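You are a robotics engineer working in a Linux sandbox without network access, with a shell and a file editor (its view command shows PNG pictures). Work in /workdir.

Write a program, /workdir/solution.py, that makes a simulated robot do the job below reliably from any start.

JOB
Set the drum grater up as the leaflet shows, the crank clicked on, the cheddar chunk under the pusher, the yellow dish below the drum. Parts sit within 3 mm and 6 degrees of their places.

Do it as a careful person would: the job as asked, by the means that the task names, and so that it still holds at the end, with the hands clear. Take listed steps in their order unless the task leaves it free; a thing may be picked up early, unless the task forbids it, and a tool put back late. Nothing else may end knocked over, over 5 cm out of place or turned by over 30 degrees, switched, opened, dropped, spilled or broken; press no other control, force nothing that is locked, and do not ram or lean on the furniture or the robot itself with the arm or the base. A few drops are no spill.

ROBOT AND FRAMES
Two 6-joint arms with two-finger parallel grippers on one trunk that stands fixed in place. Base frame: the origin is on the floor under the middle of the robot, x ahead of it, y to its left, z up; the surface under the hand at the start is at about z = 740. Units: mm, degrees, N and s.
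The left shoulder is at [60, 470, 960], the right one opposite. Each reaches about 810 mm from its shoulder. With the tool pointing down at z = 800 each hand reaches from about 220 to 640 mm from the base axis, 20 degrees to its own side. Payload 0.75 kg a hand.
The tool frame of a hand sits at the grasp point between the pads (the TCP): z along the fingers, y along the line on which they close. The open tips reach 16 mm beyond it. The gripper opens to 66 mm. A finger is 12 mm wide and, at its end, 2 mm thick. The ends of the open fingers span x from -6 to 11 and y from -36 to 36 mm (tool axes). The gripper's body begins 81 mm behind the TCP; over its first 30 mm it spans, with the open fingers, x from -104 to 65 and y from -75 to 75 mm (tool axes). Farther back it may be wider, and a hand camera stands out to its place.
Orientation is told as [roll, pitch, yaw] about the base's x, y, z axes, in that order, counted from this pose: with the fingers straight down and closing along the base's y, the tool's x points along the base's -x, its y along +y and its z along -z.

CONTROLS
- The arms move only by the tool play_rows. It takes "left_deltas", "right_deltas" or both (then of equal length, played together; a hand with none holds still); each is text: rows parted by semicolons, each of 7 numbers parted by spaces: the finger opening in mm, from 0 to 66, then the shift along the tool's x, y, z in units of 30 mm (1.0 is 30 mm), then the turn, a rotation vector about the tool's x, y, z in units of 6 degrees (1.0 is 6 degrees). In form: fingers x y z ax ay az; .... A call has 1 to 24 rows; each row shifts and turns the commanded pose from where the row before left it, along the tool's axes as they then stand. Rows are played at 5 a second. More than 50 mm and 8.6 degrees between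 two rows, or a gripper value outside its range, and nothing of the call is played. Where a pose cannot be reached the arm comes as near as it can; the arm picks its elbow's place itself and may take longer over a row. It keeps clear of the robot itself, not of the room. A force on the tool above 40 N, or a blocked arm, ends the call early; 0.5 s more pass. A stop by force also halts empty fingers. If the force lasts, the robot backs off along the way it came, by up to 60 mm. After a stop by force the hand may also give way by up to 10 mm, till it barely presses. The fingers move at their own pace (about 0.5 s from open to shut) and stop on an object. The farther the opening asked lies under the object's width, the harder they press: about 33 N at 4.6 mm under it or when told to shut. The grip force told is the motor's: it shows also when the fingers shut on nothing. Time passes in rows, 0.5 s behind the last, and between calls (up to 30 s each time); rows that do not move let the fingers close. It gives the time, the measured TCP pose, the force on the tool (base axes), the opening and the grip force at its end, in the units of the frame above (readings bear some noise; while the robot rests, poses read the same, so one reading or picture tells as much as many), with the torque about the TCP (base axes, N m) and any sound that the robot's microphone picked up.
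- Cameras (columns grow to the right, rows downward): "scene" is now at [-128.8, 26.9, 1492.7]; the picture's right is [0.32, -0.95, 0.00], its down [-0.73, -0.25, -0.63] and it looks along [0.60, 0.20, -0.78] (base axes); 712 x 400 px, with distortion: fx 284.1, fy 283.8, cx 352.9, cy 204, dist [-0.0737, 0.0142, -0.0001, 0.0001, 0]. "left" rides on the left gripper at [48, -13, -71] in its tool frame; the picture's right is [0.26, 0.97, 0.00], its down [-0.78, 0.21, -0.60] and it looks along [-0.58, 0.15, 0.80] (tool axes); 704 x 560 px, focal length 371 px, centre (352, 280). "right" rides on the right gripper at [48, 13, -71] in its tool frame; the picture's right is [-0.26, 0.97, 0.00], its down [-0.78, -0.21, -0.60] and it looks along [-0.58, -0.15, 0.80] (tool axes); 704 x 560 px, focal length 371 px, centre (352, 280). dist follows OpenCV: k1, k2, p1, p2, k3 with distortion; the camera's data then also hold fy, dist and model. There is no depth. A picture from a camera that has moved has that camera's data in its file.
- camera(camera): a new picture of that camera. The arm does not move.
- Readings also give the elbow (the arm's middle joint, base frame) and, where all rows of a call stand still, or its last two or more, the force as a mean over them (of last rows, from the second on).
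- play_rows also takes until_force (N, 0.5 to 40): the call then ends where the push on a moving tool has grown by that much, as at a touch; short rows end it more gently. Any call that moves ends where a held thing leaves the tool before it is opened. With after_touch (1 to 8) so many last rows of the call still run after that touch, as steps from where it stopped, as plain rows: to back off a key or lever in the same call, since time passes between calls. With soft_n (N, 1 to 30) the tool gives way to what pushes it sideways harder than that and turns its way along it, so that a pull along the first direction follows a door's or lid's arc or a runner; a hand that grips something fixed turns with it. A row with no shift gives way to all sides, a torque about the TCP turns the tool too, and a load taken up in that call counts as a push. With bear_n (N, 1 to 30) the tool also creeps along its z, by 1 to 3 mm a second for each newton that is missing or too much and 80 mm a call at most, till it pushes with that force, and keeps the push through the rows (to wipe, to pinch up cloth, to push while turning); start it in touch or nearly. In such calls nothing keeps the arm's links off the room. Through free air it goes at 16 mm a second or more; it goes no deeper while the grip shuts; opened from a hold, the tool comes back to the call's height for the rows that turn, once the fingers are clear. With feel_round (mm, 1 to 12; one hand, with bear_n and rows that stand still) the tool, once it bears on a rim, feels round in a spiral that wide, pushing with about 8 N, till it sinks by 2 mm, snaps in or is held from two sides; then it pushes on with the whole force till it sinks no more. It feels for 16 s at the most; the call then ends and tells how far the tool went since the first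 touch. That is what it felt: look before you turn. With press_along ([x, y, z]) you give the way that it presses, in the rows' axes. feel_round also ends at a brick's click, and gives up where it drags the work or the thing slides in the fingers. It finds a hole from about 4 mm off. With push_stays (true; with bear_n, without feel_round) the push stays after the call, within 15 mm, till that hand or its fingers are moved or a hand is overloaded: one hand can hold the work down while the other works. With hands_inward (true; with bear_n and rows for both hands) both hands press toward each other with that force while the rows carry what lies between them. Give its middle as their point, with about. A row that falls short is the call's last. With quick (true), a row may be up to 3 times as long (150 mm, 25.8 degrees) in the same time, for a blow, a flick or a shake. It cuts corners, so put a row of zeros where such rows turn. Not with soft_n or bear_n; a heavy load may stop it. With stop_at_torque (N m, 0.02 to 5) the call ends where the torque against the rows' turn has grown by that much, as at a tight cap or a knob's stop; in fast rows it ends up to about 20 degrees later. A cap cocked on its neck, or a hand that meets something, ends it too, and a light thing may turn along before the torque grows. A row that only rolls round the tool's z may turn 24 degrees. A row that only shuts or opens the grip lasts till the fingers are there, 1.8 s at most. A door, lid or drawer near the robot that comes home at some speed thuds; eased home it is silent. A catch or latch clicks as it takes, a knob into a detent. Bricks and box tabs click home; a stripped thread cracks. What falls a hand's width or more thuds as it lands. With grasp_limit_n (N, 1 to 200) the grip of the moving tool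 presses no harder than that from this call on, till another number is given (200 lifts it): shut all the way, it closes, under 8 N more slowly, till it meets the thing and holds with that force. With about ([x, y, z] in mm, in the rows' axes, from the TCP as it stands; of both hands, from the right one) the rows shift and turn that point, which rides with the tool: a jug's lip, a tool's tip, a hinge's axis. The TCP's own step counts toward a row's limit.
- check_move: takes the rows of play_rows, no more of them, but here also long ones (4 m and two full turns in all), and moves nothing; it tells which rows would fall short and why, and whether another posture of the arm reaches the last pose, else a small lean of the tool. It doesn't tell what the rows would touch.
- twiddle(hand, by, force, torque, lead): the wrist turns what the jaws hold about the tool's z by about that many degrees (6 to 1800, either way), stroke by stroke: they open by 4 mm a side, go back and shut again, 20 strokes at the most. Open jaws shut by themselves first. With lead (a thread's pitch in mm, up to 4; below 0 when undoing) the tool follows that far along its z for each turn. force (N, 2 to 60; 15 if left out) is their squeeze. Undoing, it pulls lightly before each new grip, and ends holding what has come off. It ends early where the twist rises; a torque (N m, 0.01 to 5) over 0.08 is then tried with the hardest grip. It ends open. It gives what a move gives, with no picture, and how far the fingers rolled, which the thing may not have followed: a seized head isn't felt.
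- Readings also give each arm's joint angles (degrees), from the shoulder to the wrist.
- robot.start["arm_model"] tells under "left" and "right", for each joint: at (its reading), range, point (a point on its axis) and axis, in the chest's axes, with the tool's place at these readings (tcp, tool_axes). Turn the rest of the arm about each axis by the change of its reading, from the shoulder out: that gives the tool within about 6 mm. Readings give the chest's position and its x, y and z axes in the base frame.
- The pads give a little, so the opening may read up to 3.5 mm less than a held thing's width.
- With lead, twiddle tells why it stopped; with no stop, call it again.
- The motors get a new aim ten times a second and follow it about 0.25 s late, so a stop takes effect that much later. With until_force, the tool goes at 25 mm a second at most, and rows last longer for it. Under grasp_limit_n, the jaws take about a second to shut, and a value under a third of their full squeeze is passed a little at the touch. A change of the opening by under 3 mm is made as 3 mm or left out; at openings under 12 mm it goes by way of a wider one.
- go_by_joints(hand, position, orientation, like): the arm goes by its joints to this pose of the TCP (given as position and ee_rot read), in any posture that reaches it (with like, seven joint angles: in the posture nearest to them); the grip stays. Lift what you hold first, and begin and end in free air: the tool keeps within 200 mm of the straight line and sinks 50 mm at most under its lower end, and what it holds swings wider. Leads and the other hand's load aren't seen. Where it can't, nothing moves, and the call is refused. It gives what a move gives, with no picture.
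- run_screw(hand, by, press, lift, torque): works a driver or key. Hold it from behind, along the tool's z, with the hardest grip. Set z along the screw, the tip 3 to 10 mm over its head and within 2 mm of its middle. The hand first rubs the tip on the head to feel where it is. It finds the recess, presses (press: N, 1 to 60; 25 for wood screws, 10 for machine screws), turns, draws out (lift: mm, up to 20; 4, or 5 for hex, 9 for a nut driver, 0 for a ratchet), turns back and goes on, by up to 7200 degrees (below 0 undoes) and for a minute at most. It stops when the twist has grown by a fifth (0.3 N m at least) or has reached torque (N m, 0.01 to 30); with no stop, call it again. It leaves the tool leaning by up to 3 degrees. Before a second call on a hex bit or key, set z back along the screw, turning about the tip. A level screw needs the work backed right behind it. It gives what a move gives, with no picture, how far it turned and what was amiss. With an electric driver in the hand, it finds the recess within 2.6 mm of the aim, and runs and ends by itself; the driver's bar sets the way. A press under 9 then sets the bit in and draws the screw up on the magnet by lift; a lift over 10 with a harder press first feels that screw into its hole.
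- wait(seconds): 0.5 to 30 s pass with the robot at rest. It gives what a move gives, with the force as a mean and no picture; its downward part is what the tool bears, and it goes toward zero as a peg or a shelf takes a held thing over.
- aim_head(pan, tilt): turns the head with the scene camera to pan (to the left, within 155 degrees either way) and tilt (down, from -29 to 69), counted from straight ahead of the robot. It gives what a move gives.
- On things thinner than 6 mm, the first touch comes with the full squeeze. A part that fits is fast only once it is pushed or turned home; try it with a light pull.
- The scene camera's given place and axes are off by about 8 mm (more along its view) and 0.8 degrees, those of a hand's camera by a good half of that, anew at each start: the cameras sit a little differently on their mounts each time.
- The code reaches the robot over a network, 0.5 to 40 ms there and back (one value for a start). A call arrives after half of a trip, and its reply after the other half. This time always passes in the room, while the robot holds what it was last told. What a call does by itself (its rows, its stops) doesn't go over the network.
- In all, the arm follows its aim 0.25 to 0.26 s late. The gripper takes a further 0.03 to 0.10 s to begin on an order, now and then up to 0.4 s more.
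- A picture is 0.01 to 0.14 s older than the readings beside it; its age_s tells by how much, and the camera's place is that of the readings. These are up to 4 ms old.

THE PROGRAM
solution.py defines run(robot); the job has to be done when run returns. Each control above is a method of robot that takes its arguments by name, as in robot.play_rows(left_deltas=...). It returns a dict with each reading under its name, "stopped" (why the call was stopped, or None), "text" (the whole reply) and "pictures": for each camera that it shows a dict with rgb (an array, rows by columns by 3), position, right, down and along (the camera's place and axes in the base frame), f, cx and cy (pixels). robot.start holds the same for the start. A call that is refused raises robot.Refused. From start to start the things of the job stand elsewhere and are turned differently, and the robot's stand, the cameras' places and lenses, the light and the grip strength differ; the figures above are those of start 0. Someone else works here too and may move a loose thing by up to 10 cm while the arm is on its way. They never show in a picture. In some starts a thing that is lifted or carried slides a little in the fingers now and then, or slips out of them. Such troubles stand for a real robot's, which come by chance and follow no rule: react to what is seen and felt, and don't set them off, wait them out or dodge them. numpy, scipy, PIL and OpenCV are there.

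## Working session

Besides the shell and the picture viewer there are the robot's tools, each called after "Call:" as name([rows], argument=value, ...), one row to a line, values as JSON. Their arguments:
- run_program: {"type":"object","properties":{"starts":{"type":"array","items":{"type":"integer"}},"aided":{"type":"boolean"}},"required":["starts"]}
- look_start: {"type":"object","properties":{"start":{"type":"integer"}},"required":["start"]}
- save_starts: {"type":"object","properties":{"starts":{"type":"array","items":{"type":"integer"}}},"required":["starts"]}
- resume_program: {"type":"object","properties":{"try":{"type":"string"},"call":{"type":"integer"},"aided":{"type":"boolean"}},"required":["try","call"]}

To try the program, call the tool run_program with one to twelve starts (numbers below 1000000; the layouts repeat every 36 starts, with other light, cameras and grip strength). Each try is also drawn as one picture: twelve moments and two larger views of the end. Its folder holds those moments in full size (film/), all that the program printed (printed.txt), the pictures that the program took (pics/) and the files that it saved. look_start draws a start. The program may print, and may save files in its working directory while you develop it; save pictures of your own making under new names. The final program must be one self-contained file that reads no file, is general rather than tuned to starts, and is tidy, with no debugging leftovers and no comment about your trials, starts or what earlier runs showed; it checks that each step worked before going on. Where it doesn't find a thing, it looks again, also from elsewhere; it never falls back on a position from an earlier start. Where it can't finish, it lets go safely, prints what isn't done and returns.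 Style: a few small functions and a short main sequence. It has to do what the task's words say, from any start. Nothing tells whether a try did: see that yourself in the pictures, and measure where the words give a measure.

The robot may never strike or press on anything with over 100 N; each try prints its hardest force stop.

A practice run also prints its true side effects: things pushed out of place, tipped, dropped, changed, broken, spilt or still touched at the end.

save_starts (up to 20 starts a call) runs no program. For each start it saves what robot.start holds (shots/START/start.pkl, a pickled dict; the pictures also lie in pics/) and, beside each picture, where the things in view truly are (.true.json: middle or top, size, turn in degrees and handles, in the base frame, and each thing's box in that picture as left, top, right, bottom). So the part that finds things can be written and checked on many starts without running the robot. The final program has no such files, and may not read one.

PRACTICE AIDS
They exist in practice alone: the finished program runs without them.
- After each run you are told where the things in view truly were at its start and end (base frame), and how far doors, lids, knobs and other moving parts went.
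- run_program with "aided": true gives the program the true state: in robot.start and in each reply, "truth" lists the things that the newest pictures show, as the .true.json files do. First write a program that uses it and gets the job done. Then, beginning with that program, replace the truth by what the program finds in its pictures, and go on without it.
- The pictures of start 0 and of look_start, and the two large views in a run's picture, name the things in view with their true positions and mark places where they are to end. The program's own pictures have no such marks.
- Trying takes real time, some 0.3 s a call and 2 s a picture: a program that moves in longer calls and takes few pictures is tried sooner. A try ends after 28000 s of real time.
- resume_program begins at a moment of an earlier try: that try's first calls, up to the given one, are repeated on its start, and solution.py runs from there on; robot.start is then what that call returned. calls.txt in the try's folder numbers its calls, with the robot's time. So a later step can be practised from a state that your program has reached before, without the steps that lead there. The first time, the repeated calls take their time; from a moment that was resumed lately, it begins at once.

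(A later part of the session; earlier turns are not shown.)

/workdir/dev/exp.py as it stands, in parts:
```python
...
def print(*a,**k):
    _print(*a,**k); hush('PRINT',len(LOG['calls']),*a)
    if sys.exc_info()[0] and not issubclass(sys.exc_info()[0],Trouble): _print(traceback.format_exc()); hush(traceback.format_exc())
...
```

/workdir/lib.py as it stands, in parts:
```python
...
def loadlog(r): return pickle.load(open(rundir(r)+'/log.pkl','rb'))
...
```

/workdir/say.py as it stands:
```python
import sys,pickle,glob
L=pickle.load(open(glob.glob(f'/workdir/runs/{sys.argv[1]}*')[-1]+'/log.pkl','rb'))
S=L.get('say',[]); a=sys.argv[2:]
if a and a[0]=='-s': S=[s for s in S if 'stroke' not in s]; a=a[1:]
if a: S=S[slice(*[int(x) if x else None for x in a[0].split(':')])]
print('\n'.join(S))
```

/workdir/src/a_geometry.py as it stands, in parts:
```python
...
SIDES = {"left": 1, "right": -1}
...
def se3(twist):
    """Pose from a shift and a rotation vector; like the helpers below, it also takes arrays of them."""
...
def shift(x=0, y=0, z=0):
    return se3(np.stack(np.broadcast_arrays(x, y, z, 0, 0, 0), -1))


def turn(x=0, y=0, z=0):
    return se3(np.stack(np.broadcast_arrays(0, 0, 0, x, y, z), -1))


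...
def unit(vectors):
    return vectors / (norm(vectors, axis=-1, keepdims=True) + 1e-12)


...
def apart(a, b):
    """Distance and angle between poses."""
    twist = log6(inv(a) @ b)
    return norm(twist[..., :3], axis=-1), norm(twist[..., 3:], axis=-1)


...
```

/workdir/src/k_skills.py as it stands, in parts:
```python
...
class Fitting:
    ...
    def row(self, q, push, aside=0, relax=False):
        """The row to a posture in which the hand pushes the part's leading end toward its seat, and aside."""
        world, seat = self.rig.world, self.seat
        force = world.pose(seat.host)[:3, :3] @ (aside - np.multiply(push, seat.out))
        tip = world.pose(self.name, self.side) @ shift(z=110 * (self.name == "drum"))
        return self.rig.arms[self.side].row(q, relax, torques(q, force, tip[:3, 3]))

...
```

Call:
run_program(starts=[149,150,151,152,155,157])

```text
start 149: the program ran to its end; ended at 945 s after 451 calls; force stops 0; side effects: none; picture: runs/031_start149/film.png
truly, at the start (base frame, mm): grater base middle [574.0, -43.0, 760.0], turned -115.0 degrees; grater column middle [363.0, -133.0, 777.0], turned -36.0 degrees; grater housing middle [608.0, 133.0, 790.0], turned 73.0 degrees; shredding drum middle [436.0, 241.0, 795.0], turned 61.0 degrees; cheddar chunk middle [364.0, 133.0, 761.0], turned -41.0 degrees; feed chute middle [321.0, -199.0, 770.0], turned 173.0 degrees; food pusher middle [539.0, -226.0, 773.0], turned -41.0 degrees; yellow dish middle [410.0, -15.0, 761.0], turned 3.0 degrees; grater crank middle [435.0, -223.0, 752.0], turned 80.0 degrees; cinnamon tin middle [485.0, 320.0, 748.0], turned 0.0 degrees
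truly, at the end (base frame, mm): grater base middle [574.0, -43.0, 760.0], turned -115.0 degrees; grater column middle [557.0, -79.0, 793.0], turned 66.0 degrees; grater housing middle [557.0, -79.0, 861.0], turned -112.0 degrees; shredding drum middle [557.0, -79.0, 865.0], turned 158.0 degrees; cheddar chunk middle [558.0, -78.0, 914.0], turned 68.0 degrees; feed chute middle [557.0, -80.0, 930.0], turned 68.0 degrees; food pusher middle [558.0, -79.0, 968.0], turned -112.0 degrees; yellow dish middle [595.0, 2.0, 777.0], turned 33.0 degrees; grater crank middle [532.0, -137.0, 831.0], turned 156.0 degrees; yellow mailer right inner wall middle [440.0, 427.0, 741.0], turned to 0.0 degrees (shut 90.0, open 0.0); cinnamon tin middle [485.0, 320.0, 748.0], turned 0.0 degrees; yellow mailer right wall top middle [440.0, 459.0, 741.0], turned to 0.0 degrees (shut 90.0, open 0.0); yellow mailer right outer wall middle [440.0, 492.0, 741.0], turned to -0.0 degrees (shut 90.0, open 0.0); yellow mailer right front ear middle [358.0, 502.0, 741.0], turned to -0.0 degrees (shut 90.0, open 0.0); yellow mailer right back ear middle [522.0, 502.0, 741.0], turned to 0.0 degrees (shut 90.0, open 0.0); yellow mailer middle [440.0, 610.0, 741.0], turned -90.0 degrees
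truly, parts that move: yellow mailer right inner wall turns from 90 (shut) to 0 (open) degrees: 0 at the start, 0 to 0 on the way, 0 at the end; yellow mailer right wall top turns from 90 (shut) to 0 (open) degrees: 0 at the start, 0 to 0 on the way, 0 at the end; yellow mailer right outer wall turns from 90 (shut) to 0 (open) degrees: -0 at the start, -0 to -0 on the way, -0 at the end; yellow mailer right front ear turns from 90 (shut) to 0 (open) degrees: -0 at the start, -0 to -0 on the way, -0 at the end; yellow mailer right back ear turns from 90 (shut) to 0 (open) degrees: 0 at the start, 0 to 0 on the way, 0 at the end; yellow mailer front wall turns from 90 (shut) to 0 (open) degrees: 0 at the start, 0 to 0 on the way, 0 at the end; yellow mailer right lid wing turns from 90 (shut) to 0 (open) degrees: 0 at the start, 0 to 0 on the way, 0 at the end

start 150: the program ran to its end; ended at 1749 s after 841 calls; force stops 0; side effects: none; picture: runs/031_start150/film.png
truly, at the start (base frame, mm): grater base middle [592.0, 80.0, 760.0], turned -99.0 degrees; grater column middle [416.0, -82.0, 777.0], turned -54.0 degrees; grater housing middle [457.0, 25.0, 790.0], turned -40.0 degrees; shredding drum middle [486.0, 283.0, 795.0], turned -42.0 degrees; cheddar chunk middle [447.0, 179.0, 761.0], turned 42.0 degrees; feed chute middle [507.0, -143.0, 770.0], turned -169.0 degrees; food pusher middle [350.0, 71.0, 773.0], turned 111.0 degrees; yellow dish middle [344.0, 192.0, 761.0], turned -90.0 degrees; grater crank middle [608.0, -109.0, 752.0], turned -123.0 degrees; cinnamon tin middle [485.0, 420.0, 748.0], turned 0.0 degrees; yellow mailer right inner wall middle [441.0, 527.0, 741.0], turned to 0.0 degrees (shut 90.0, open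 0.0)
truly, at the end (base frame, mm): grater base middle [592.0, 83.0, 760.0], turned -98.0 degrees; grater column middle [586.0, 43.0, 793.0], turned 82.0 degrees; grater housing middle [587.0, 43.0, 861.0], turned -98.0 degrees; shredding drum middle [587.0, 43.0, 865.0], turned -8.0 degrees; cheddar chunk middle [588.0, 43.0, 914.0], turned -97.0 degrees; feed chute middle [587.0, 43.0, 930.0], turned -97.0 degrees; food pusher middle [588.0, 42.0, 968.0], turned 83.0 degrees; yellow dish middle [600.0, 131.0, 778.0], turned 170.0 degrees; grater crank middle [579.0, -20.0, 831.0], turned -5.0 degrees; cinnamon tin middle [485.0, 420.0, 748.0], turned 0.0 degrees; yellow mailer right inner wall middle [441.0, 527.0, 741.0], turned to 0.0 degrees (shut 90.0, open 0.0); yellow mailer right wall top middle [441.0, 559.0, 741.0], turned to 0.0 degrees (shut 90.0, open 0.0); yellow mailer right outer wall middle [441.0, 592.0, 741.0], turned to -0.0 degrees (shut 90.0, open 0.0); yellow mailer right front ear middle [358.0, 601.0, 741.0], turned to -0.0 degrees (shut 90.0, open 0.0); yellow mailer right back ear middle [523.0, 601.0, 741.0], turned to 0.0 degrees (shut 90.0, open 0.0)
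truly, parts that move: yellow mailer right inner wall turns from 90 (shut) to 0 (open) degrees: 0 at the start, 0 to 0 on the way, 0 at the end; yellow mailer right wall top turns from 90 (shut) to 0 (open) degrees: 0 at the start, 0 to 0 on the way, 0 at the end; yellow mailer right outer wall turns from 90 (shut) to 0 (open) degrees: -0 at the start, -0 to -0 on the way, -0 at the end; yellow mailer right front ear turns from 90 (shut) to 0 (open) degrees: -0 at the start, -0 to -0 on the way, -0 at the end; yellow mailer right back ear turns from 90 (shut) to 0 (open) degrees: 0 at the start, 0 to 0 on the way, 0 at the end; yellow mailer right lid wing turns from 90 (shut) to 0 (open) degrees: 0 at the start, 0 to 0 on the way, 0 at the end
Looking again: cannot make out the drum.
Looking again: stopped in row 5 (left hand): the arm was blocked; the commanded pose is now the measured one.
Looking again: stopped in row 5 (left hand): the arm was blocked; the commanded pose is now the measured one.
Looking again: stopped in row 3 (left hand): the arm was blocked; the commanded pose is now the measured one.

start 151: the program ran to its end; ended at 1030 s after 477 calls; force stops 0; side effects: none; picture: runs/031_start151/film.png
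truly, at the start (base frame, mm): grater base middle [485.0, 20.0, 760.0], turned -90.0 degrees; grater column middle [277.0, -88.0, 777.0], turned -49.0 degrees; grater housing middle [536.0, 288.0, 790.0], turned -141.0 degrees; shredding drum middle [433.0, 175.0, 795.0], turned 50.0 degrees; cheddar chunk middle [551.0, -119.0, 761.0], turned 84.0 degrees; feed chute middle [344.0, 37.0, 770.0], turned -27.0 degrees; food pusher middle [381.0, -100.0, 773.0], turned 172.0 degrees; yellow dish middle [301.0, 176.0, 761.0], turned 138.0 degrees; grater crank middle [532.0, -207.0, 752.0], turned 126.0 degrees; cinnamon tin middle [435.0, 370.0, 748.0], turned 0.0 degrees
truly, at the end (base frame, mm): grater base middle [485.0, 20.0, 760.0], turned -90.0 degrees; grater column middle [485.0, -20.0, 793.0], turned -90.0 degrees; grater housing middle [485.0, -20.0, 861.0], turned -91.0 degrees; shredding drum middle [485.0, -21.0, 865.0], turned 178.0 degrees; cheddar chunk middle [484.0, -20.0, 914.0], turned 89.0 degrees; feed chute middle [485.0, -21.0, 930.0], turned 89.0 degrees; food pusher middle [485.0, -20.0, 968.0], turned -92.0 degrees; yellow dish middle [485.0, 69.0, 777.0], turned -33.0 degrees; grater crank middle [484.0, -84.0, 831.0], turned 175.0 degrees; cinnamon tin middle [435.0, 370.0, 748.0], turned 0.0 degrees; yellow mailer right inner wall middle [390.0, 477.0, 741.0], turned to 0.0 degrees (shut 90.0, open 0.0); yellow mailer right wall top middle [390.0, 509.0, 741.0], turned to 0.0 degrees (shut 90.0, open 0.0); yellow mailer right outer wall middle [390.0, 542.0, 741.0], turned to -0.0 degrees (shut 90.0, open 0.0); yellow mailer right back ear middle [472.0, 552.0, 741.0], turned to 0.0 degrees (shut 90.0, open 0.0); yellow mailer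 right front ear middle [308.0, 551.0, 741.0], turned to -0.0 degrees (shut 90.0, open 0.0); yellow mailer right lid wing middle [556.0, 562.0, 741.0], turned to 0.0 degrees (shut 90.0, open 0.0)
truly, parts that move: yellow mailer right inner wall turns from 90 (shut) to 0 (open) degrees: 0 at the start, 0 to 0 on the way, 0 at the end; yellow mailer right wall top turns from 90 (shut) to 0 (open) degrees: 0 at the start, 0 to 0 on the way, 0 at the end; yellow mailer right outer wall turns from 90 (shut) to 0 (open) degrees: -0 at the start, -0 to -0 on the way, -0 at the end; yellow mailer right back ear turns from 90 (shut) to 0 (open) degrees: 0 at the start, 0 to 0 on the way, 0 at the end; yellow mailer right front ear turns from 90 (shut) to 0 (open) degrees: -0 at the start, -0 to -0 on the way, -0 at the end; yellow mailer right lid wing turns from 90 (shut) to 0 (open) degrees: 0 at the start, 0 to 0 on the way, 0 at the end; yellow mailer front wall turns from 90 (shut) to 0 (open) degrees: 0 at the start, 0 to 0 on the way, 0 at the end
Looking again: stopped in row 8 (right hand): the held thing left the tool; the commanded pose is now the measured one.
Looking again: the cheddar slipped out.
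Looking again: stopped in row 6 (right hand): the held thing left the tool; the commanded pose is now the measured one.

start 152: the program ran to its end; ended at 1117 s after 524 calls; force stops 0; side effects: none; picture: runs/031_start152/film.png
truly, at the start (base frame, mm): grater base middle [566.0, 7.0, 760.0], turned -78.0 degrees; grater column middle [428.0, -53.0, 777.0], turned -177.0 degrees; grater housing middle [584.0, 281.0, 790.0], turned 104.0 degrees; shredding drum middle [399.0, 319.0, 795.0], turned 163.0 degrees; cheddar chunk middle [554.0, 181.0, 761.0], turned 103.0 degrees; feed chute middle [376.0, -116.0, 770.0], turned -88.0 degrees; food pusher middle [619.0, -152.0, 773.0], turned 143.0 degrees; yellow dish middle [382.0, 124.0, 761.0], turned -91.0 degrees; grater crank middle [478.0, -217.0, 752.0], turned -22.0 degrees; cinnamon tin middle [485.0, 370.0, 748.0], turned 0.0 degrees
truly, at the end (base frame, mm): grater base middle [549.0, 2.0, 760.0], turned -86.0 degrees; grater column middle [551.0, -38.0, 793.0], turned 94.0 degrees; grater housing middle [552.0, -37.0, 861.0], turned -86.0 degrees; shredding drum middle [551.0, -37.0, 865.0], turned -176.0 degrees; cheddar chunk middle [551.0, -37.0, 914.0], turned -86.0 degrees; feed chute middle [552.0, -37.0, 930.0], turned -86.0 degrees; food pusher middle [550.0, -37.0, 968.0], turned 94.0 degrees; yellow dish middle [546.0, 51.0, 778.0], turned 163.0 degrees; grater crank middle [556.0, -100.0, 831.0], turned 8.0 degrees; cinnamon tin middle [485.0, 370.0, 748.0], turned 0.0 degrees; yellow mailer right inner wall middle [441.0, 477.0, 741.0], turned to 0.0 degrees (shut 90.0, open 0.0); yellow mailer right wall top middle [441.0, 509.0, 741.0], turned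 to 0.0 degrees (shut 90.0, open 0.0); yellow mailer right outer wall middle [441.0, 542.0, 741.0], turned to -0.0 degrees (shut 90.0, open 0.0); yellow mailer right front ear middle [358.0, 551.0, 741.0], turned to -0.0 degrees (shut 90.0, open 0.0); yellow mailer right back ear middle [523.0, 551.0, 741.0], turned to 0.0 degrees (shut 90.0, open 0.0); yellow mailer right lid wing middle [606.0, 561.0, 741.0], turned to 0.0 degrees (shut 90.0, open 0.0)
truly, parts that move: yellow mailer right inner wall turns from 90 (shut) to 0 (open) degrees: 0 at the start, 0 to 0 on the way, 0 at the end; yellow mailer right wall top turns from 90 (shut) to 0 (open) degrees: 0 at the start, 0 to 0 on the way, 0 at the end; yellow mailer right outer wall turns from 90 (shut) to 0 (open) degrees: -0 at the start, -0 to -0 on the way, -0 at the end; yellow mailer right front ear turns from 90 (shut) to 0 (open) degrees: -0 at the start, -0 to -0 on the way, -0 at the end; yellow mailer right back ear turns from 90 (shut) to 0 (open) degrees: 0 at the start, 0 to 0 on the way, 0 at the end; yellow mailer right lid wing turns from 90 (shut) to 0 (open) degrees: 0 at the start, 0 to 0 on the way, 0 at the end; yellow mailer front wall turns from 90 (shut) to 0 (open) degrees: 0 at the start, 0 to 0 on the way, 0 at the end
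Looking again: row 6 steps farther than a row can; nothing moved.
Looking again: stopped in row 6 (left hand): the held thing left the tool; the commanded pose is now the measured one.

start 155: the program ran to its end; ended at 1122 s after 544 calls; force stops 0; side effects: none; picture: runs/031_start155/film.png
truly, at the start (base frame, mm): grater base middle [492.0, 114.0, 760.0], turned -89.0 degrees; grater column middle [375.0, -106.0, 777.0], turned 43.0 degrees; grater housing middle [447.0, 312.0, 790.0], turned -140.0 degrees; shredding drum middle [360.0, 192.0, 795.0], turned -122.0 degrees; cheddar chunk middle [397.0, -11.0, 761.0], turned 103.0 degrees; feed chute middle [303.0, -29.0, 770.0], turned -79.0 degrees; food pusher middle [310.0, 78.0, 773.0], turned -45.0 degrees; yellow dish middle [306.0, 326.0, 761.0], turned 84.0 degrees; grater crank middle [458.0, -107.0, 752.0], turned -85.0 degrees; cinnamon tin middle [435.0, 420.0, 748.0], turned 0.0 degrees; yellow mailer right inner wall middle [390.0, 527.0, 741.0], turned to 0.0 degrees (shut 90.0, open 0.0); yellow mailer right wall top middle [390.0, 559.0, 741.0], turned to 0.0 degrees (shut 90.0, open 0.0); yellow mailer right outer wall middle [390.0, 592.0, 741.0], turned to -0.0 degrees (shut 90.0, open 0.0); yellow mailer right front ear middle [308.0, 601.0, 741.0], turned to -0.0 degrees (shut 90.0, open 0.0); yellow mailer right back ear middle [472.0, 602.0, 741.0], turned to 0.0 degrees (shut 90.0, open 0.0)
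truly, at the end (base frame, mm): grater base middle [492.0, 114.0, 760.0], turned -89.0 degrees; grater column middle [493.0, 74.0, 793.0], turned 91.0 degrees; grater housing middle [493.0, 75.0, 861.0], turned -89.0 degrees; shredding drum middle [493.0, 75.0, 865.0], turned 5.0 degrees; cheddar chunk middle [494.0, 75.0, 914.0], turned 91.0 degrees; feed chute middle [494.0, 74.0, 930.0], turned -89.0 degrees; food pusher middle [495.0, 74.0, 968.0], turned 91.0 degrees; yellow dish middle [491.0, 163.0, 777.0], turned -177.0 degrees; grater crank middle [494.0, 11.0, 831.0], turned 174.0 degrees; cinnamon tin middle [435.0, 420.0, 748.0], turned 0.0 degrees; yellow mailer right inner wall middle [390.0, 527.0, 741.0], turned to 0.0 degrees (shut 90.0, open 0.0); yellow mailer right wall top middle [390.0, 559.0, 741.0], turned to 0.0 degrees (shut 90.0, open 0.0); yellow mailer right outer wall middle [390.0, 592.0, 741.0], turned to -0.0 degrees (shut 90.0, open 0.0); yellow mailer right back ear middle [472.0, 602.0, 741.0], turned to 0.0 degrees (shut 90.0, open 0.0); yellow mailer right front ear middle [308.0, 601.0, 741.0], turned to -0.0 degrees (shut 90.0, open 0.0); yellow mailer right lid wing middle [556.0, 612.0, 741.0], turned to 0.0 degrees (shut 90.0, open 0.0)
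truly, parts that move: yellow mailer right inner wall turns from 90 (shut) to 0 (open) degrees: 0 at the start, 0 to 0 on the way, 0 at the end; yellow mailer right wall top turns from 90 (shut) to 0 (open) degrees: 0 at the start, 0 to 0 on the way, 0 at the end; yellow mailer right outer wall turns from 90 (shut) to 0 (open) degrees: -0 at the start, -0 to -0 on the way, -0 at the end; yellow mailer right front ear turns from 90 (shut) to 0 (open) degrees: -0 at the start, -0 to -0 on the way, -0 at the end; yellow mailer right back ear turns from 90 (shut) to 0 (open) degrees: 0 at the start, 0 to 0 on the way, 0 at the end; yellow mailer right lid wing turns from 90 (shut) to 0 (open) degrees: 0 at the start, 0 to 0 on the way, 0 at the end
Looking again: the crank does not go in.

start 157: the program ran to its end; ended at 898 s after 443 calls; force stops 0; side effects: none; picture: runs/031_start157/film.png
truly, at the start (base frame, mm): grater base middle [499.0, 82.0, 760.0], turned -86.0 degrees; grater column middle [345.0, 156.0, 777.0], turned -35.0 degrees; grater housing middle [520.0, 305.0, 790.0], turned 6.0 degrees; shredding drum middle [330.0, 225.0, 795.0], turned 83.0 degrees; cheddar chunk middle [324.0, -43.0, 761.0], turned -88.0 degrees; feed chute middle [565.0, -118.0, 770.0], turned 68.0 degrees; food pusher middle [349.0, -125.0, 773.0], turned 119.0 degrees; yellow dish middle [304.0, 358.0, 761.0], turned 163.0 degrees; grater crank middle [434.0, -114.0, 752.0], turned 95.0 degrees; cinnamon tin middle [435.0, 420.0, 748.0], turned 0.0 degrees; yellow mailer right inner wall middle [390.0, 527.0, 741.0], turned to 0.0 degrees (shut 90.0, open 0.0)
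truly, at the end (base frame, mm): grater base middle [499.0, 82.0, 760.0], turned -86.0 degrees; grater column middle [502.0, 43.0, 793.0], turned -86.0 degrees; grater housing middle [503.0, 43.0, 861.0], turned -86.0 degrees; shredding drum middle [503.0, 43.0, 865.0], turned -7.0 degrees; cheddar chunk middle [504.0, 42.0, 914.0], turned -86.0 degrees; feed chute middle [503.0, 42.0, 930.0], turned 94.0 degrees; food pusher middle [504.0, 43.0, 968.0], turned 94.0 degrees; yellow dish middle [495.0, 133.0, 777.0], turned -34.0 degrees; grater crank middle [507.0, -20.0, 831.0], turned 23.0 degrees; cinnamon tin middle [435.0, 420.0, 748.0], turned 0.0 degrees; yellow mailer right inner wall middle [390.0, 527.0, 741.0], turned to 0.0 degrees (shut 90.0, open 0.0); yellow mailer right wall top middle [390.0, 559.0, 741.0], turned to 0.0 degrees (shut 90.0, open 0.0); yellow mailer right outer wall middle [390.0, 592.0, 741.0], turned to -0.0 degrees (shut 90.0, open 0.0); yellow mailer right back ear middle [472.0, 602.0, 741.0], turned to 0.0 degrees (shut 90.0, open 0.0); yellow mailer right front ear middle [308.0, 601.0, 741.0], turned to -0.0 degrees (shut 90.0, open 0.0); yellow mailer right lid wing middle [556.0, 612.0, 741.0], turned to 0.0 degrees (shut 90.0, open 0.0)
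truly, parts that move: yellow mailer right inner wall turns from 90 (shut) to 0 (open) degrees: 0 at the start, 0 to 0 on the way, 0 at the end; yellow mailer right wall top turns from 90 (shut) to 0 (open) degrees: 0 at the start, 0 to 0 on the way, 0 at the end; yellow mailer right outer wall turns from 90 (shut) to 0 (open) degrees: -0 at the start, -0 to -0 on the way, -0 at the end; yellow mailer right back ear turns from 90 (shut) to 0 (open) degrees: 0 at the start, 0 to 0 on the way, 0 at the end; yellow mailer right front ear turns from 90 (shut) to 0 (open) degrees: -0 at the start, -0 to -0 on the way, -0 at the end; yellow mailer right lid wing turns from 90 (shut) to 0 (open) degrees: 0 at the start, 0 to 0 on the way, 0 at the end; yellow mailer front wall turns from 90 (shut) to 0 (open) degrees: 0 at the start, 0 to 0 on the way, 0 at the end
```

```bash
cd /workdir && python3 say.py 031_start150 -s | grep -v ^parts | cut -c1-170 | sed -n 1,140p
```

```text
[24 t=69] == survey
plan pusher left 0 tilt 0 0 w 52.0 sk 0 at 0.0 3.0 70.0 to [392. 294. 740.]
 [36] hold pusher True 50.8 q0.64 -0.4 0.1 -0.5 -0.3 0.0 -0.1
 [39] hold pusher True 50.8 q0.96 -0.5 0.1 -0.2 -0.3 -0.0 -0.2
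[44 t=134] == down
plan housing left 16 tilt 14 15 w 41.6 sk 0 at 1.1 0.0 100.5 to [560. 342. 740.]
 [56] hold housing True 41.3 q0.98 0.9 0.1 4.4 -0.3 -0.2 -0.0
 [58] hold housing True 41.3 q0.98 0.9 0.0 4.6 -0.3 -0.1 0.0
[63 t=167] == down
plan column right 40 tilt 14 15 w 30 sk 0 at -0.0 -1.9 61.6 to [356.   0. 740.]
 [75] hold column True 28.9 q0.90 -0.1 -0.1 0.0 0.1 0.0 0.2
 [77] hold column True 28.9 q0.87 -0.1 -0.1 0.1 0.1 -0.1 0.4
[82 t=198] == down
plan column left 0 tilt 44 45 w 30 sk 0 at -0.0 -4.9 57.7 to [590.  33. 756.]
 [93] hold column True 28.9 q0.74 -0.5 -0.1 0.3 0.1 -0.3 -0.1
 [97] hold column True 28.9 q0.87 -0.6 -0.1 0.3 0.1 -0.1 -0.1
[97 t=230] == fetched column
 [101] lined 0.4 2.3 32.7 0.2 -0.3 -0.1 sd 0.6 0.3 0.3 0.3 0.5 0.3
 [110] hold column True 28.9 q0.89 -0.7 -0.1 0.2 -0.1 0.2 -0.0
 [114] seated column -0.1 -0.1 -0.0 0.2 -0.4 -0.0
[114 t=261] == column
  turn housing lead 22
plan housing left 36 tilt 0 0 w 41.6 sk 0 at -3.0 -0.0 100.0 to [356.   0. 740.]
 [129] hold housing True 41.6 q0.91 0.3 -0.1 0.1 -0.8 0.4 0.0
 [132] hold housing True 41.6 q0.96 0.3 -0.1 -0.1 -0.8 0.3 0.0
[137 t=304] == down
plan housing left 0 tilt 60 60 w 49.7 sk 0 at -0.0 -9.3 97.9 to [589.  34. 811.]
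 [147] hold housing True 49.4 q0.99 -0.2 -0.1 -0.2 0.1 -0.1 -0.1
 [151] hold housing True 49.4 q0.96 -0.2 -0.1 -0.1 0.2 0.1 -0.0
[151 t=331] == fetched housing
 [155] lined -0.4 -0.4 28.6 0.1 0.0 -0.1 sd 0.6 0.4 0.3 0.3 0.4 0.4
 [164] hold housing True 49.4 q0.96 -0.1 -0.1 -0.3 0.3 -0.1 0.1
 [168] seated housing -0.0 -0.0 -0.2 -0.0 0.1 0.1
[168 t=355] == housing
PRINT 175 Looking again: cannot make out the drum.
[199 t=442] == survey
  turn drum lead 13
  turn drum lead 23
plan drum left 27 tilt 59 32 w 55.6 sk 0 at 4.0 2.3 56.1 to [407.  32. 768.]
 [213] hold drum True 54.8 q0.94 -1.1 -0.1 0.8 -0.1 0.1 0.1
 [216] hold drum True 54.8 q0.91 -0.9 -0.1 0.9 -0.1 0.5 0.2
[221 t=484] == down
plan drum left 2 tilt 32 41 w 55.6 sk 0 at 8.8 5.1 1.6 to [598.  87. 865.]
 [230] hold drum True 54.5 q0.73 1.3 -0.1 -0.0 0.2 0.3 0.3
 [232] hold drum True 54.5 q0.84 0.7 -0.1 0.6 0.4 -0.5 0.5
[232 t=502] == fetched drum
 [237] lined 0.6 0.9 -82.2 -0.2 0.2 -0.2 sd 0.3 0.4 0.3 0.3 0.3 1.0
 [259] hold drum True 54.5 q0.80 1.0 -0.1 0.2 0.6 1.2 0.6
 [263] seated drum -0.3 -0.2 0.4 0.2 -0.0 0.1
[263 t=558] == drum
  turn drum lead 94
plan crank right 171 tilt 32 32 w 9.0 sk 0 at 41.6 7.2 4.5 to [424. -67. 752.]
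 [279] hold crank True 7.8 q0.93 1.0 -0.1 -0.9 0.0 0.6 0.0
 [283] hold crank True 7.8 q0.92 0.9 -0.2 -0.9 -0.0 1.1 0.0
[288 t=620] == down
plan crank left 60 tilt 56 29 w 22.0 sk 0 at 68.2 7.1 40.3 to [329.   8. 740.]
 [302] hold crank True 20.5 q0.98 -0.6 0.1 -0.3 -0.1 0.4 0.1
 [305] hold crank True 20.5 q0.97 -0.7 0.1 -0.3 -0.0 0.1 -0.1
[310 t=661] == down
plan crank right 2 tilt 30 60 w 24.2 sk 0 at -1.4 0.0 20.4 to [583.  -9. 865.]
 [322] hold crank True 23.0 q0.87 -0.8 -0.1 -0.4 -1.0 0.3 -1.1
 [325] hold crank True 23.0 q0.95 -0.5 -0.1 -1.0 -0.9 0.8 -1.0
[325 t=689] == fetched crank
 [329] lined -3.6 -0.4 19.2 -0.5 0.1 -0.5 sd 0.3 0.3 0.2 0.4 0.2 1.0
guide drum left 0 tilt 53 sk 0
 [349] hold crank True 23.0 q0.92 -0.5 -0.0 -1.1 -0.5 0.3 -0.8
[354] TEXT stopped in row 5 (left hand): the arm was blocked; the commanded pose is now the measured one stopped in row 5 (left hand): the arm was blocked; the commanded 
PRINT 354 Looking again: stopped in row 5 (left hand): the arm was blocked; the commanded pose is now the measured one.
 [355] hold drum True 54.5 q0.76 1.4 -0.1 -0.5 0.1 0.8 0.0
 [357] DRAWN OUT drum
plan drum left 9 tilt 55 47 w 55.6 sk 0 at 8.5 4.8 0.2 to [569. 300. 768.]
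 [359] hold drum True 54.5 q0.76 2.5 -0.0 -1.0 0.1 3.8 0.1
[364 t=760] == down
 [367] hold crank True 23.0 q0.97 -0.5 0.0 -1.2 -0.0 -0.5 -0.9
plan crank right 23 tilt 60 29 w 24.2 sk 0 at -1.2 -0.0 19.2 to [ 382. -143.  740.]
 [369] hold crank True 23.0 q0.87 -0.6 0.0 -0.9 0.2 -0.7 -0.8
[374 t=779] == down
[397 t=847] == survey
  turn drum lead 18
plan drum left 2 tilt 46 52 w 55.6 sk 0 at 4.3 2.5 -5.2 to [600.  89. 866.]
 [413] hold drum True 54.5 q0.77 0.8 0.0 -0.0 0.1 -0.4 -0.1
 [415] hold drum True 54.5 q0.75 0.8 -0.0 -0.3 -0.1 0.4 0.0
[415 t=885] == fetched drum
 [419] lined 3.7 -0.9 -85.4 -0.3 0.0 0.3 sd 0.6 0.6 0.3 0.3 0.3 1.1
 [437] hold drum True 54.5 q0.67 1.8 -0.1 -1.8 -0.8 1.1 0.2
 [441] seated drum -0.1 -0.1 0.1 -0.1 -0.2 0.1
[441 t=927] == drum
  turn drum lead 71
plan crank right 2 tilt 30 60 w 24.2 sk 0 at -6.6 -0.0 17.4 to [583.  -7. 865.]
 [457] hold crank True 23.2 q0.90 -0.3 -0.1 1.0 -0.1 -0.8 0.9
 [459] hold crank True 23.2 q0.98 -0.2 -0.0 0.6 -0.4 -1.1 0.9
[459 t=969] == fetched crank
 [463] lined -2.3 -4.3 18.9 -0.6 -0.6 -1.4 sd 0.4 0.4 0.3 0.5 0.4 1.4
guide drum left 0 tilt 53 sk 0
 [484] hold crank True 23.2 q0.99 -0.2 -0.1 0.6 -0.5 -0.2 0.8
[489] TEXT stopped in row 5 (left hand): the arm was blocked; the commanded pose is now the measured one stopped in row 5 (left hand): the arm was blocked; the commanded 
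PRINT 489 Looking again: stopped in row 5 (left hand): the arm was blocked; the commanded pose is now the measured one.
 [490] hold drum True 54.5 q0.80 -2.1 0.0 -2.0 -0.6 1.0 -0.5
 [492] DRAWN OUT drum
plan drum left 11 tilt 55 47 w 55.6 sk 0 at 5.4 3.1 -1.1 to [564. 301. 768.]
 [494] hold drum True 54.5 q0.83 -0.9 -0.1 -2.5 -0.6 5.5 -0.4
[499 t=1046] == down
 [502] hold crank True 23.2 q1.00 -0.0 -0.0 0.4 -0.3 0.1 0.9
plan crank right 16 tilt 60 29 w 24.2 sk 0 at -6.8 -0.1 17.8 to [466. -63. 740.]
 [505] hold crank True 23.2 q0.90 -0.1 -0.1 0.7 0.1 -0.6 0.7
[510 t=1068] == down
[534 t=1138] == survey
  turn drum lead 16
plan drum left 2 tilt 47 52 w 55.6 sk 0 at 4.3 2.5 -5.2 to [598.  90. 866.]
 [546] hold drum True 54.8 q0.85 0.5 -0.0 -0.0 0.4 0.3 -0.5
 [548] hold drum True 54.8 q0.83 0.7 0.1 -0.2 0.3 1.1 -0.4
[548 t=1165] == fetched drum
 [553] lined 0.6 -0.0 -85.7 0.2 -0.4 0.3 sd 0.4 0.5 0.3 0.3 0.3 1.1
 [572] hold drum True 54.8 q0.75 1.0 0.1 -0.3 0.1 1.0 -0.3
 [576] seated drum -0.2 0.0 0.4 0.1 -0.1 -0.2
[576 t=1212] == drum
  turn drum lead 87
plan crank right 2 tilt 29 60 w 24.2 sk 0 at -6.6 -0.0 17.4 to [584.  -7. 865.]
 [592] hold crank True 23.2 q0.91 -0.2 -0.1 0.7 1.3 0.1 -1.1
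 [595] hold crank True 23.2 q0.99 0.1 -0.0 0.3 1.2 0.2 -1.0
[595 t=1252] == fetched crank
 [599] lined -1.7 -1.6 21.0 -0.6 0.3 0.1 sd 0.4 0.4 0.3 0.5 0.3 1.5
guide drum left 0 tilt 33 sk 0
 [618] hold crank True 23.2 q1.00 0.1 0.0 0.1 0.8 0.3 -1.1
[624] TEXT stopped in row 3 (left hand): the arm was blocked; the commanded pose is now the measured one heard: snap|stopped in row 3 (left hand): the arm was blocked; th
PRINT 624 Looking again: stopped in row 3 (left hand): the arm was blocked; the commanded pose is now the measured one.
 [625] hold drum True 54.5 q0.73 -0.2 0.1 -2.7 -0.3 2.9 -0.7
 [629] hold crank True 23.2 q0.99 0.1 0.1 -0.0 0.4 -1.4 -1.0
  turn crank lead 3476
[654 t=1378] == survey
plan cheddar left 40 tilt 14 15 w 30 sk 0 at 4.7 0.0 39.0 to [362.   0. 740.]
 [663] hold cheddar True 29.7 q0.94 0.2 -0.3 1.8 -0.4 -2.5 -0.3
 [666] hold cheddar True 29.7 q0.91 1.7 -0.4 1.3 -0.6 -1.6 -0.2
[671 t=1418] == down
plan cheddar left 0 tilt 60 60 w 38 sk 0 at -0.0 -4.6 39.1 to [590.  35. 894.]
 [681] hold cheddar True 37.8 q0.92 0.2 -0.2 0.0 0.1 -1.0 -0.3
 [684] hold cheddar True 37.8 q0.93 0.4 -0.2 -1.2 -0.1 -2.7 -0.3
[684 t=1445] == fetched cheddar
 [689] lined -1.0 1.8 25.0 -1.7 -0.1 -0.8 sd 0.3 0.3 0.2 0.5 0.3 0.4
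 [696] hold cheddar True 37.8 q0.97 1.6 -0.3 -0.9 0.6 -2.0 0.2
```

```bash
cd /workdir && cat > /tmp/pt.py <<'EOF'
from lib import *
r=sys.argv[1]; L=loadlog(glob.glob(f'/workdir/runs/{r}*')[-1])
a,b=map(int,sys.argv[2].split('-'))
for n,name,kw,x in L['calls']:
    if a<=n<=b and name=='play_rows':
        print(n,'t',x['t'],'L',x['left_position'],x['left_force'],'R',x['right_position'],x['right_force'],(x['stopped'] or '')[:60],[l for l in x['text'].split('\n') if 'heard' in l])
        if len(sys.argv)>3:
            for k,v in kw.items(): print('   ',k,[np.round([float(t) for t in row.split()],2).tolist() for row in v.split(';')] if 'deltas' in k else v)
EOF
cp /tmp/pt.py pt.py; python3 pt.py 031_start150 348-354; python3 pt.py 031_start150 354-354 x;  python3 pt.py 031_start150 483-489; python3 pt.py 031_start150 617-624; python3 say.py 031_start152 -s | grep -v ^parts | cut -c1-170 | grep -B6 -A3 "steps farther" | head -30
```

```text
348 t 734.7 L [585.2, 92.3, 869.2] [1.0, 0.6, 1.0] R [580.9, -18.3, 865.8] [11.9, 4.7, -1.1]  []
350 t 736.3 L [585.9, 92.1, 869.0] [3.5, 4.5, -0.1] R [581.4, -18.5, 865.8] [-2.0, -7.3, 0.4]  []
351 t 737.8 L [585.5, 92.0, 868.8] [-1.7, 11.4, -1.3] R [581.2, -18.5, 866.1] [-5.1, -11.7, -0.5]  []
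352 t 739.4 L [585.7, 91.9, 869.2] [-1.7, 14.0, -1.2] R [581.5, -18.5, 866.5] [-4.4, -14.5, -0.3]  []
353 t 740.9 L [585.9, 91.7, 869.7] [3.8, 14.8, 0.1] R [581.8, -18.5, 867.0] [-3.5, -16.0, 0.2]  []
354 t 742.5 L [585.3, 91.4, 869.6] [0.1, 0.5, -0.5] R [581.5, -18.9, 867.5] [-6.0, -3.6, -0.1] stopped in row 5 (left hand): the arm was blocked; the comma []
354 t 742.5 L [585.3, 91.4, 869.6] [0.1, 0.5, -0.5] R [581.5, -18.9, 867.5] [-6.0, -3.6, -0.1] stopped in row 5 (left hand): the arm was blocked; the comma []
    right_deltas [[0.0, 0.08, -0.13, 0.08, 0.06, 0.03, -0.02], [0.0, 0.09, -0.12, 0.08, 0.06, 0.03, -0.02], [0.0, 0.04, -0.06, 0.04, 0.03, 0.02, -0.01], [0.0, -0.0, -0.0, 0.0, -0.0, 0.0, -0.0], [0.0, -0.0, -0.0, 0.0, -0.0, 0.0, -0.0]]
    left_deltas [[0.0, -0.18, -0.05, 0.09, 0.04, -0.08, 0.03], [0.0, -0.18, -0.06, 0.09, 0.04, -0.08, 0.03], [0.0, -0.09, -0.03, 0.05, 0.02, -0.04, 0.01], [0.0, -0.0, 0.0, 0.0, 0.0, 0.0, 0.0], [0.0, -0.0, 0.0, 0.0, 0.0, 0.0, 0.0]]
483 t 1020.5 L [587.2, 95.2, 868.4] [-6.5, 4.5, 0.3] R [580.1, -16.0, 872.8] [9.7, 4.7, -1.7]  []
485 t 1022.1 L [587.1, 94.8, 868.2] [3.5, 3.4, -0.9] R [579.1, -16.1, 872.5] [-0.4, -3.8, -1.6]  []
486 t 1023.6 L [588.0, 94.7, 868.6] [9.1, 4.0, -1.7] R [579.8, -16.0, 874.1] [-10.5, -13.4, -1.0]  []
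487 t 1025.1 L [588.3, 94.5, 869.5] [-0.2, 11.9, -0.3] R [580.7, -16.2, 875.8] [1.5, -9.1, -0.2]  []
488 t 1026.7 L [588.5, 94.0, 869.9] [2.9, 14.6, -2.1] R [581.0, -16.4, 876.1] [7.8, -8.4, -2.5]  []
489 t 1028.4 L [588.8, 93.8, 870.1] [-0.6, 0.1, -0.5] R [581.5, -16.4, 876.3] [-0.2, 0.0, -0.2] stopped in row 5 (left hand): the arm was blocked; the comma []
617 t 1291.2 L [588.1, 92.8, 869.4] [-5.2, 4.2, -0.5] R [580.6, -16.1, 872.3] [-2.0, -2.1, -0.3]  []
619 t 1292.8 L [588.4, 92.7, 869.8] [-4.6, 9.3, -0.5] R [581.1, -16.3, 872.7] [-1.1, -5.4, -0.6]  []
620 t 1294.3 L [588.7, 92.8, 869.8] [-3.4, 12.6, -1.1] R [581.3, -16.1, 872.9] [-3.1, -9.4, -0.7]  []
621 t 1295.8 L [588.8, 92.4, 870.2] [3.5, 10.7, 0.2] R [581.6, -16.5, 873.5] [0.0, -10.2, -1.4]  []
622 t 1297.4 L [589.0, 92.3, 870.8] [-0.9, 15.9, -1.5] R [581.7, -16.3, 873.7] [-7.9, -17.6, -0.8]  []
623 t 1298.9 L [589.8, 92.3, 871.3] [8.6, 13.9, -1.4] R [582.5, -16.1, 874.0] [0.5, -17.0, -1.6]  []
624 t 1299.9 L [588.8, 91.0, 871.1] [-1.9, 1.3, -1.5] R [581.7, -15.5, 873.6] [-2.3, -1.3, -0.7] stopped in row 3 (left hand): the arm was blocked; the comma ['heard: snap']
[24 t=69] == survey
guide base right 4 tilt 30 sk 0
 [34] hauled 4.2 1.9 -0.4 -0.5 0.3 -0.6
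PRINT 37 Looking again: row 6 steps farther than a row can; nothing moved.
[61 t=187] == survey
plan column right 0 tilt 44 45 w 30 sk 0 at -0.0 -0.7 61.9 to [555. -43. 756.]
 [72] hold column True 28.9 q0.96 -1.2 0.1 1.0 0.0 0.2 0.2
```

```bash
cd /workdir && python3 say.py 031_start155 | grep -v ^parts | cut -c1-130 | grep -B75 "does not go in" | head -90
```

```text
  [136] stroke 65.9 F0: -0.1 1.2 -68.5 -0.0 -0.1 -0.4 | -6.1 5.1 -2.3
  [137] stroke 63.5 F2.5: -0.3 2.0 -60.7 -0.4 0.5 -0.3 | -0.7 -1.4 -2.4
  [138] stroke 55.7 F0: 0.4 1.0 -58.9 0.1 -0.1 -0.1 | -4.0 2.5 -1.7
  [139] stroke 53.9 F2.5: 1.7 2.4 -50.0 -0.2 0.5 -0.0 | 3.4 -3.2 -0.2
  [140] stroke 45.0 F0: 0.1 0.4 -47.5 -0.1 0.1 -0.2 | -1.8 1.8 -1.9
  [141] stroke 42.5 F2.5: 0.1 2.5 -38.9 -0.3 0.4 -0.0 | 5.5 -3.4 -1.9
  [142] stroke 33.9 F0: 0.6 -0.2 -36.2 -0.2 0.0 -0.3 | -6.5 5.1 -1.8
  [143] stroke 31.2 F2.5: 1.1 3.1 -28.6 -0.2 0.2 -0.3 | -2.4 0.6 -1.7
  [144] stroke 23.6 F0: 0.5 -0.2 -26.5 -0.3 0.1 -0.2 | -3.5 3.0 -1.4
  [145] stroke 21.5 F2.5: 1.0 2.0 -18.5 -0.3 0.4 -0.1 | 0.7 0.0 -1.6
  [146] stroke 13.5 F0: 0.8 -1.8 -14.4 -0.2 0.1 -0.1 | 7.6 -4.9 0.6
  [147] stroke 9.4 F0: 0.7 -0.4 -11.4 -0.2 -0.0 -0.2 | -3.7 3.3 -1.1
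  [148] stroke 6.4 F2.5: 0.1 1.7 -3.6 -0.2 0.5 0.1 | -0.2 0.2 -1.8
  [149] stroke -1.0 F0: 0.6 -0.7 -0.3 -0.1 0.1 0.1 | 2.5 -2.7 -0.3
 [150] hold drum True 54.5 q0.76 -0.1 -0.2 -1.0 -0.6 -3.5 -1.5
 [154] seated drum -0.2 0.1 0.2 0.1 0.0 0.0
[154 t=342] == drum
  turn drum lead 44
plan crank right 94 tilt 42 45 w 22.0 sk 0 at 68.2 4.2 42.5 to [ 374. -111.  740.]
 [169] hold crank True 20.5 q0.91 -0.9 -0.2 -0.3 0.0 0.6 0.2
 [172] hold crank True 20.5 q0.96 -0.5 -0.2 -0.9 0.0 -1.1 0.2
[177 t=390] == down
plan crank right 2 tilt 14 75 w 24.2 sk 0 at -5.0 -0.0 19.0 to [504.  35. 865.]
 [188] hold crank True 22.8 q0.80 0.5 -0.2 0.7 0.1 0.5 -0.0
 [191] hold crank True 22.8 q0.97 0.3 -0.3 1.3 -0.4 1.0 -0.2
[191 t=414] == fetched crank
 [195] lined -3.5 -1.2 22.0 -0.3 0.7 -2.1 sd 0.4 0.5 0.3 0.5 0.4 1.9
guide drum left 0 tilt 32 sk 0
  [208] stroke 11.2 F0: -0.1 0.7 12.2 0.2 0.4 0.2 | 9.4 6.3 -3.4
  [209] stroke 7.2 F0: 0.2 0.3 10.8 0.2 0.1 -0.1 | -0.9 -1.6 -2.2
  [210] stroke 5.8 F2.5: 0.3 -0.0 10.7 0.6 0.3 0.5 | -1.9 -4.0 -2.4
  [211] stroke 5.7 F5: 1.1 0.4 10.4 0.3 0.6 0.4 | 3.5 -0.5 -2.8
 [212] hold crank True 22.8 q0.96 0.5 -0.3 1.2 -0.8 1.5 -0.2
 [213] DRAWN OUT crank
  [219] stroke 11.8 F0: 1.5 0.1 11.3 -0.0 -0.2 -0.1 | 3.4 2.1 -4.0
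  [220] stroke 6.3 F0: 1.0 0.0 11.0 0.5 -0.4 -0.0 | 7.3 1.1 -3.0
  [221] stroke 6.0 F2.5: 1.2 -0.2 11.1 0.6 0.3 0.2 | 8.3 1.4 -3.5
  [222] stroke 6.1 F5: 0.4 0.3 10.8 0.3 -0.1 0.2 | 5.2 -0.5 -3.2
 [223] hold crank True 22.8 q0.97 0.5 -0.3 1.2 -1.1 1.7 -0.2
 [224] DRAWN OUT crank
  [231] stroke 11.8 F0: 0.7 0.6 12.8 0.0 0.1 -0.1 | -0.2 -0.4 -2.0
  [232] stroke 7.8 F0: 0.8 -0.4 11.1 0.4 -0.1 0.2 | 3.2 1.2 -1.2
  [233] stroke 6.1 F2.5: 1.4 0.0 10.9 0.7 0.4 0.3 | 8.5 3.1 -3.5
  [234] stroke 5.9 F5: 0.7 -0.2 11.2 0.5 0.1 0.5 | -7.5 -7.2 -0.8
 [235] hold crank True 22.8 q0.97 0.6 -0.3 1.1 -1.3 1.8 -0.2
 [236] DRAWN OUT crank
  [241] stroke 11.2 F0: 2.2 1.0 13.1 -0.0 -0.1 -0.3 | 7.9 4.6 -3.8
  [242] stroke 8.1 F0: 1.5 0.1 11.3 0.0 0.0 -0.3 | 7.3 3.2 -2.6
  [243] stroke 6.3 F2.5: 1.6 -0.0 10.8 0.6 0.1 0.1 | -3.0 -4.7 -1.3
  [244] stroke 5.8 F5: 1.3 0.1 10.9 0.3 -0.0 0.2 | -1.0 -3.4 -1.0
 [245] hold crank True 22.8 q0.94 0.6 -0.3 1.1 -1.5 1.8 -0.2
 [246] DRAWN OUT crank
  [253] stroke 11.0 F0: 2.5 0.2 11.6 -0.1 -0.5 -0.2 | 6.4 2.7 -2.5
  [254] stroke 6.6 F0: 2.4 -0.1 10.9 0.2 -0.3 -0.3 | 0.7 -2.3 -1.9
  [255] stroke 5.9 F2.5: 1.7 -0.5 11.1 0.5 -0.3 -0.2 | 2.9 -1.5 -3.0
  [256] stroke 6.1 F5: 2.9 0.0 11.0 0.4 -0.2 -0.1 | -5.9 -6.8 0.5
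 [257] hold crank True 22.8 q0.93 0.6 -0.3 1.1 -1.6 1.8 -0.1
 [258] DRAWN OUT crank
  [265] stroke 11.7 F0: 0.3 2.0 14.4 0.2 -0.4 0.1 | -2.4 -3.5 -1.0
  [266] stroke 9.4 F2.5: -1.2 3.9 14.5 0.4 -0.4 0.5 | 0.0 -2.5 -2.3
  [267] stroke 9.5 F5: 0.1 4.3 14.8 0.8 0.2 0.2 | 2.0 -2.3 -1.9
 [268] hold crank True 22.8 q0.96 0.4 -0.3 1.3 -1.7 0.7 -0.1
 [269] DRAWN OUT crank
  [276] stroke 10.9 F0: 0.0 2.8 14.1 0.2 -0.2 -0.0 | 1.1 0.1 -1.2
  [277] stroke 9.1 F2.5: 2.6 2.7 14.2 0.9 0.3 0.5 | -1.6 -2.8 -1.3
  [278] stroke 9.2 F5: 0.2 2.8 14.1 0.4 -0.4 -0.5 | -2.9 -3.8 -1.1
 [279] hold crank True 22.8 q0.96 0.5 -0.3 1.2 -1.8 1.2 -0.2
 [280] DRAWN OUT crank
  [286] stroke 11.3 F0: 0.8 0.6 13.8 0.2 -0.1 -0.5 | -1.4 -1.7 0.2
  [287] stroke 8.8 F2.5: 3.8 -0.6 10.4 0.4 -0.2 -0.1 | -3.8 -3.1 -2.5
  [288] stroke 5.4 F0: 4.1 -0.8 10.7 0.4 -0.5 -0.5 | -2.1 -4.2 -2.2
  [289] stroke 5.7 F2.5: 3.2 -0.7 10.4 0.7 0.1 -0.2 | -3.1 -3.8 -0.4
  [290] stroke 5.4 F5: 3.2 -0.6 10.4 0.7 -0.2 -0.5 | -6.9 -6.7 -0.9
 [291] hold crank True 22.8 q0.95 0.6 -0.3 1.1 -1.9 1.6 -0.1
 [292] DRAWN OUT crank
PRINT 292 Looking again: the crank does not go in.
```

```bash
cd /workdir && cat > press.py <<'EOF'
from lib import *
def tool(x,s):
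    r,p,y=x[s+'_ee_rot']; return shift(*x[s+'_position'])@turn(z=y)@turn(y=p)@turn(x=r)@turn(y=180)
for r in sorted(glob.glob('/workdir/runs/0*')):
    if r.split('/')[-1]<sys.argv[1]: continue
    try: L=loadlog(r)
    except Exception: continue
    calls=[c for c in L['calls'] if c[1]=='play_rows']; out=[]; off=None
    for n,name,kw,x in calls:
        both='left_deltas' in kw and 'right_deltas' in kw and kw['left_deltas'].count(';')==4
        if not both: off=None; prev=x; continue
        if off is None: off={s:tool(prev,s) for s in SIDES}; F=2; out.append('\n  ')
        F+=5
        for s in SIDES:
            for row in kw[s+'_deltas'].split(';'): off[s]=off[s]@se3(np.array(row.split()[1:],float)*[30,30,30,6,6,6])
        ax=unit(np.array(x['left_position'])-x['right_position'])
        e={s:apart(off[s],tool(x,s)) for s in SIDES}
        if F>=17 or 'snap' in x['text']: out.append(f"F{F}: {np.dot(x['left_force'],ax):.0f}/{-np.dot(x['right_force'],ax):.0f} e{e['left'][0]:.0f},{e['left'][1]:.0f}/{e['right'][0]:.0f},{e['right'][1]:.0f}"+(' SNAP' if 'snap' in x['text'] else '')+(' BLOCK'+x['stopped'][15:20] if x['stopped'] else '')+' |')
    if out: print(r.split('/')[-1],*out,end='\n')
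EOF
python3 press.py 020 | cut -c1-200
```

```text
024_start47 
   F17: 20/13 e42,4/44,4 | F22: 25/17 e55,5/60,6 SNAP | F27: 23/22 e68,6/75,7 | F32: -6/-5 e10,1/8,1 |
025_start47 
   F17: 15/10 e39,4/37,3 | F22: 21/15 e50,5/50,4 SNAP |
028_start72 
   F17: 12/12 e32,3/51,5 | F22: 17/15 e42,4/66,6 | F27: 19/20 e52,4/81,7 SNAP |
028_start73 
   F17: 6/9 e48,5/42,4 | F22: 6/14 e62,6/55,5 SNAP |
029_start74 
   F17: 12/10 e30,3/55,5 | F22: 14/10 e39,3/71,6 SNAP |
029_start76 
   F17: 12/12 e40,4/36,5 | F22: 14/14 e52,5/46,6 SNAP |
030_start110 
   F17: 12/13 e35,3/48,4 | F22: 18/17 e47,4/62,5 | F27: 18/14 e59,5/77,6 | F32: 1/1 e69,6/90,7 SNAP BLOCK5 (le |
030_start112 
   F17: 12/10 e43,4/36,5 | F22: 14/16 e56,5/46,7 | F27: 19/20 e69,6/56,8 SNAP |
030_start118 
   F17: 13/2 e37,4/33,4 | F22: 14/20 e48,5/42,5 SNAP |
031_start149 
   F17: 9/16 e69,5/25,2 SNAP |
031_start150 
   F17: 14/15 e54,5/39,3 | F22: 15/16 e69,6/51,4 | F27: 0/4 e85,8/64,5 BLOCK5 (le | 
   F17: 12/9 e53,5/38,3 | F22: 15/8 e68,6/52,4 | F27: 0/0 e84,8/65,5 BLOCK5 (le | 
   F17: 11/10 e56,5/43,3 | F22: 16/18 e72,6/56,4 | F27: 14/17 e89,7/70,5 | F32: 1/1 e104,9/83,6 SNAP BLOCK3 (le |
031_start151 
   F17: 13/12 e42,3/35,4 | F22: 17/15 e55,4/45,5 | F27: 25/18 e66,5/55,6 SNAP |
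031_start152 
   F17: 17/13 e43,4/40,4 | F22: 12/15 e55,5/53,5 | F27: 23/18 e67,6/67,6 SNAP |
031_start155 
   F17: 10/11 e40,4/40,3 | F22: 18/15 e51,5/52,4 | F27: 20/19 e61,6/65,5 SNAP |
031_start157 
   F17: 13/14 e40,4/42,4 | F22: 20/15 e52,5/55,5 | F27: 21/18 e61,6/68,7 SNAP |
```

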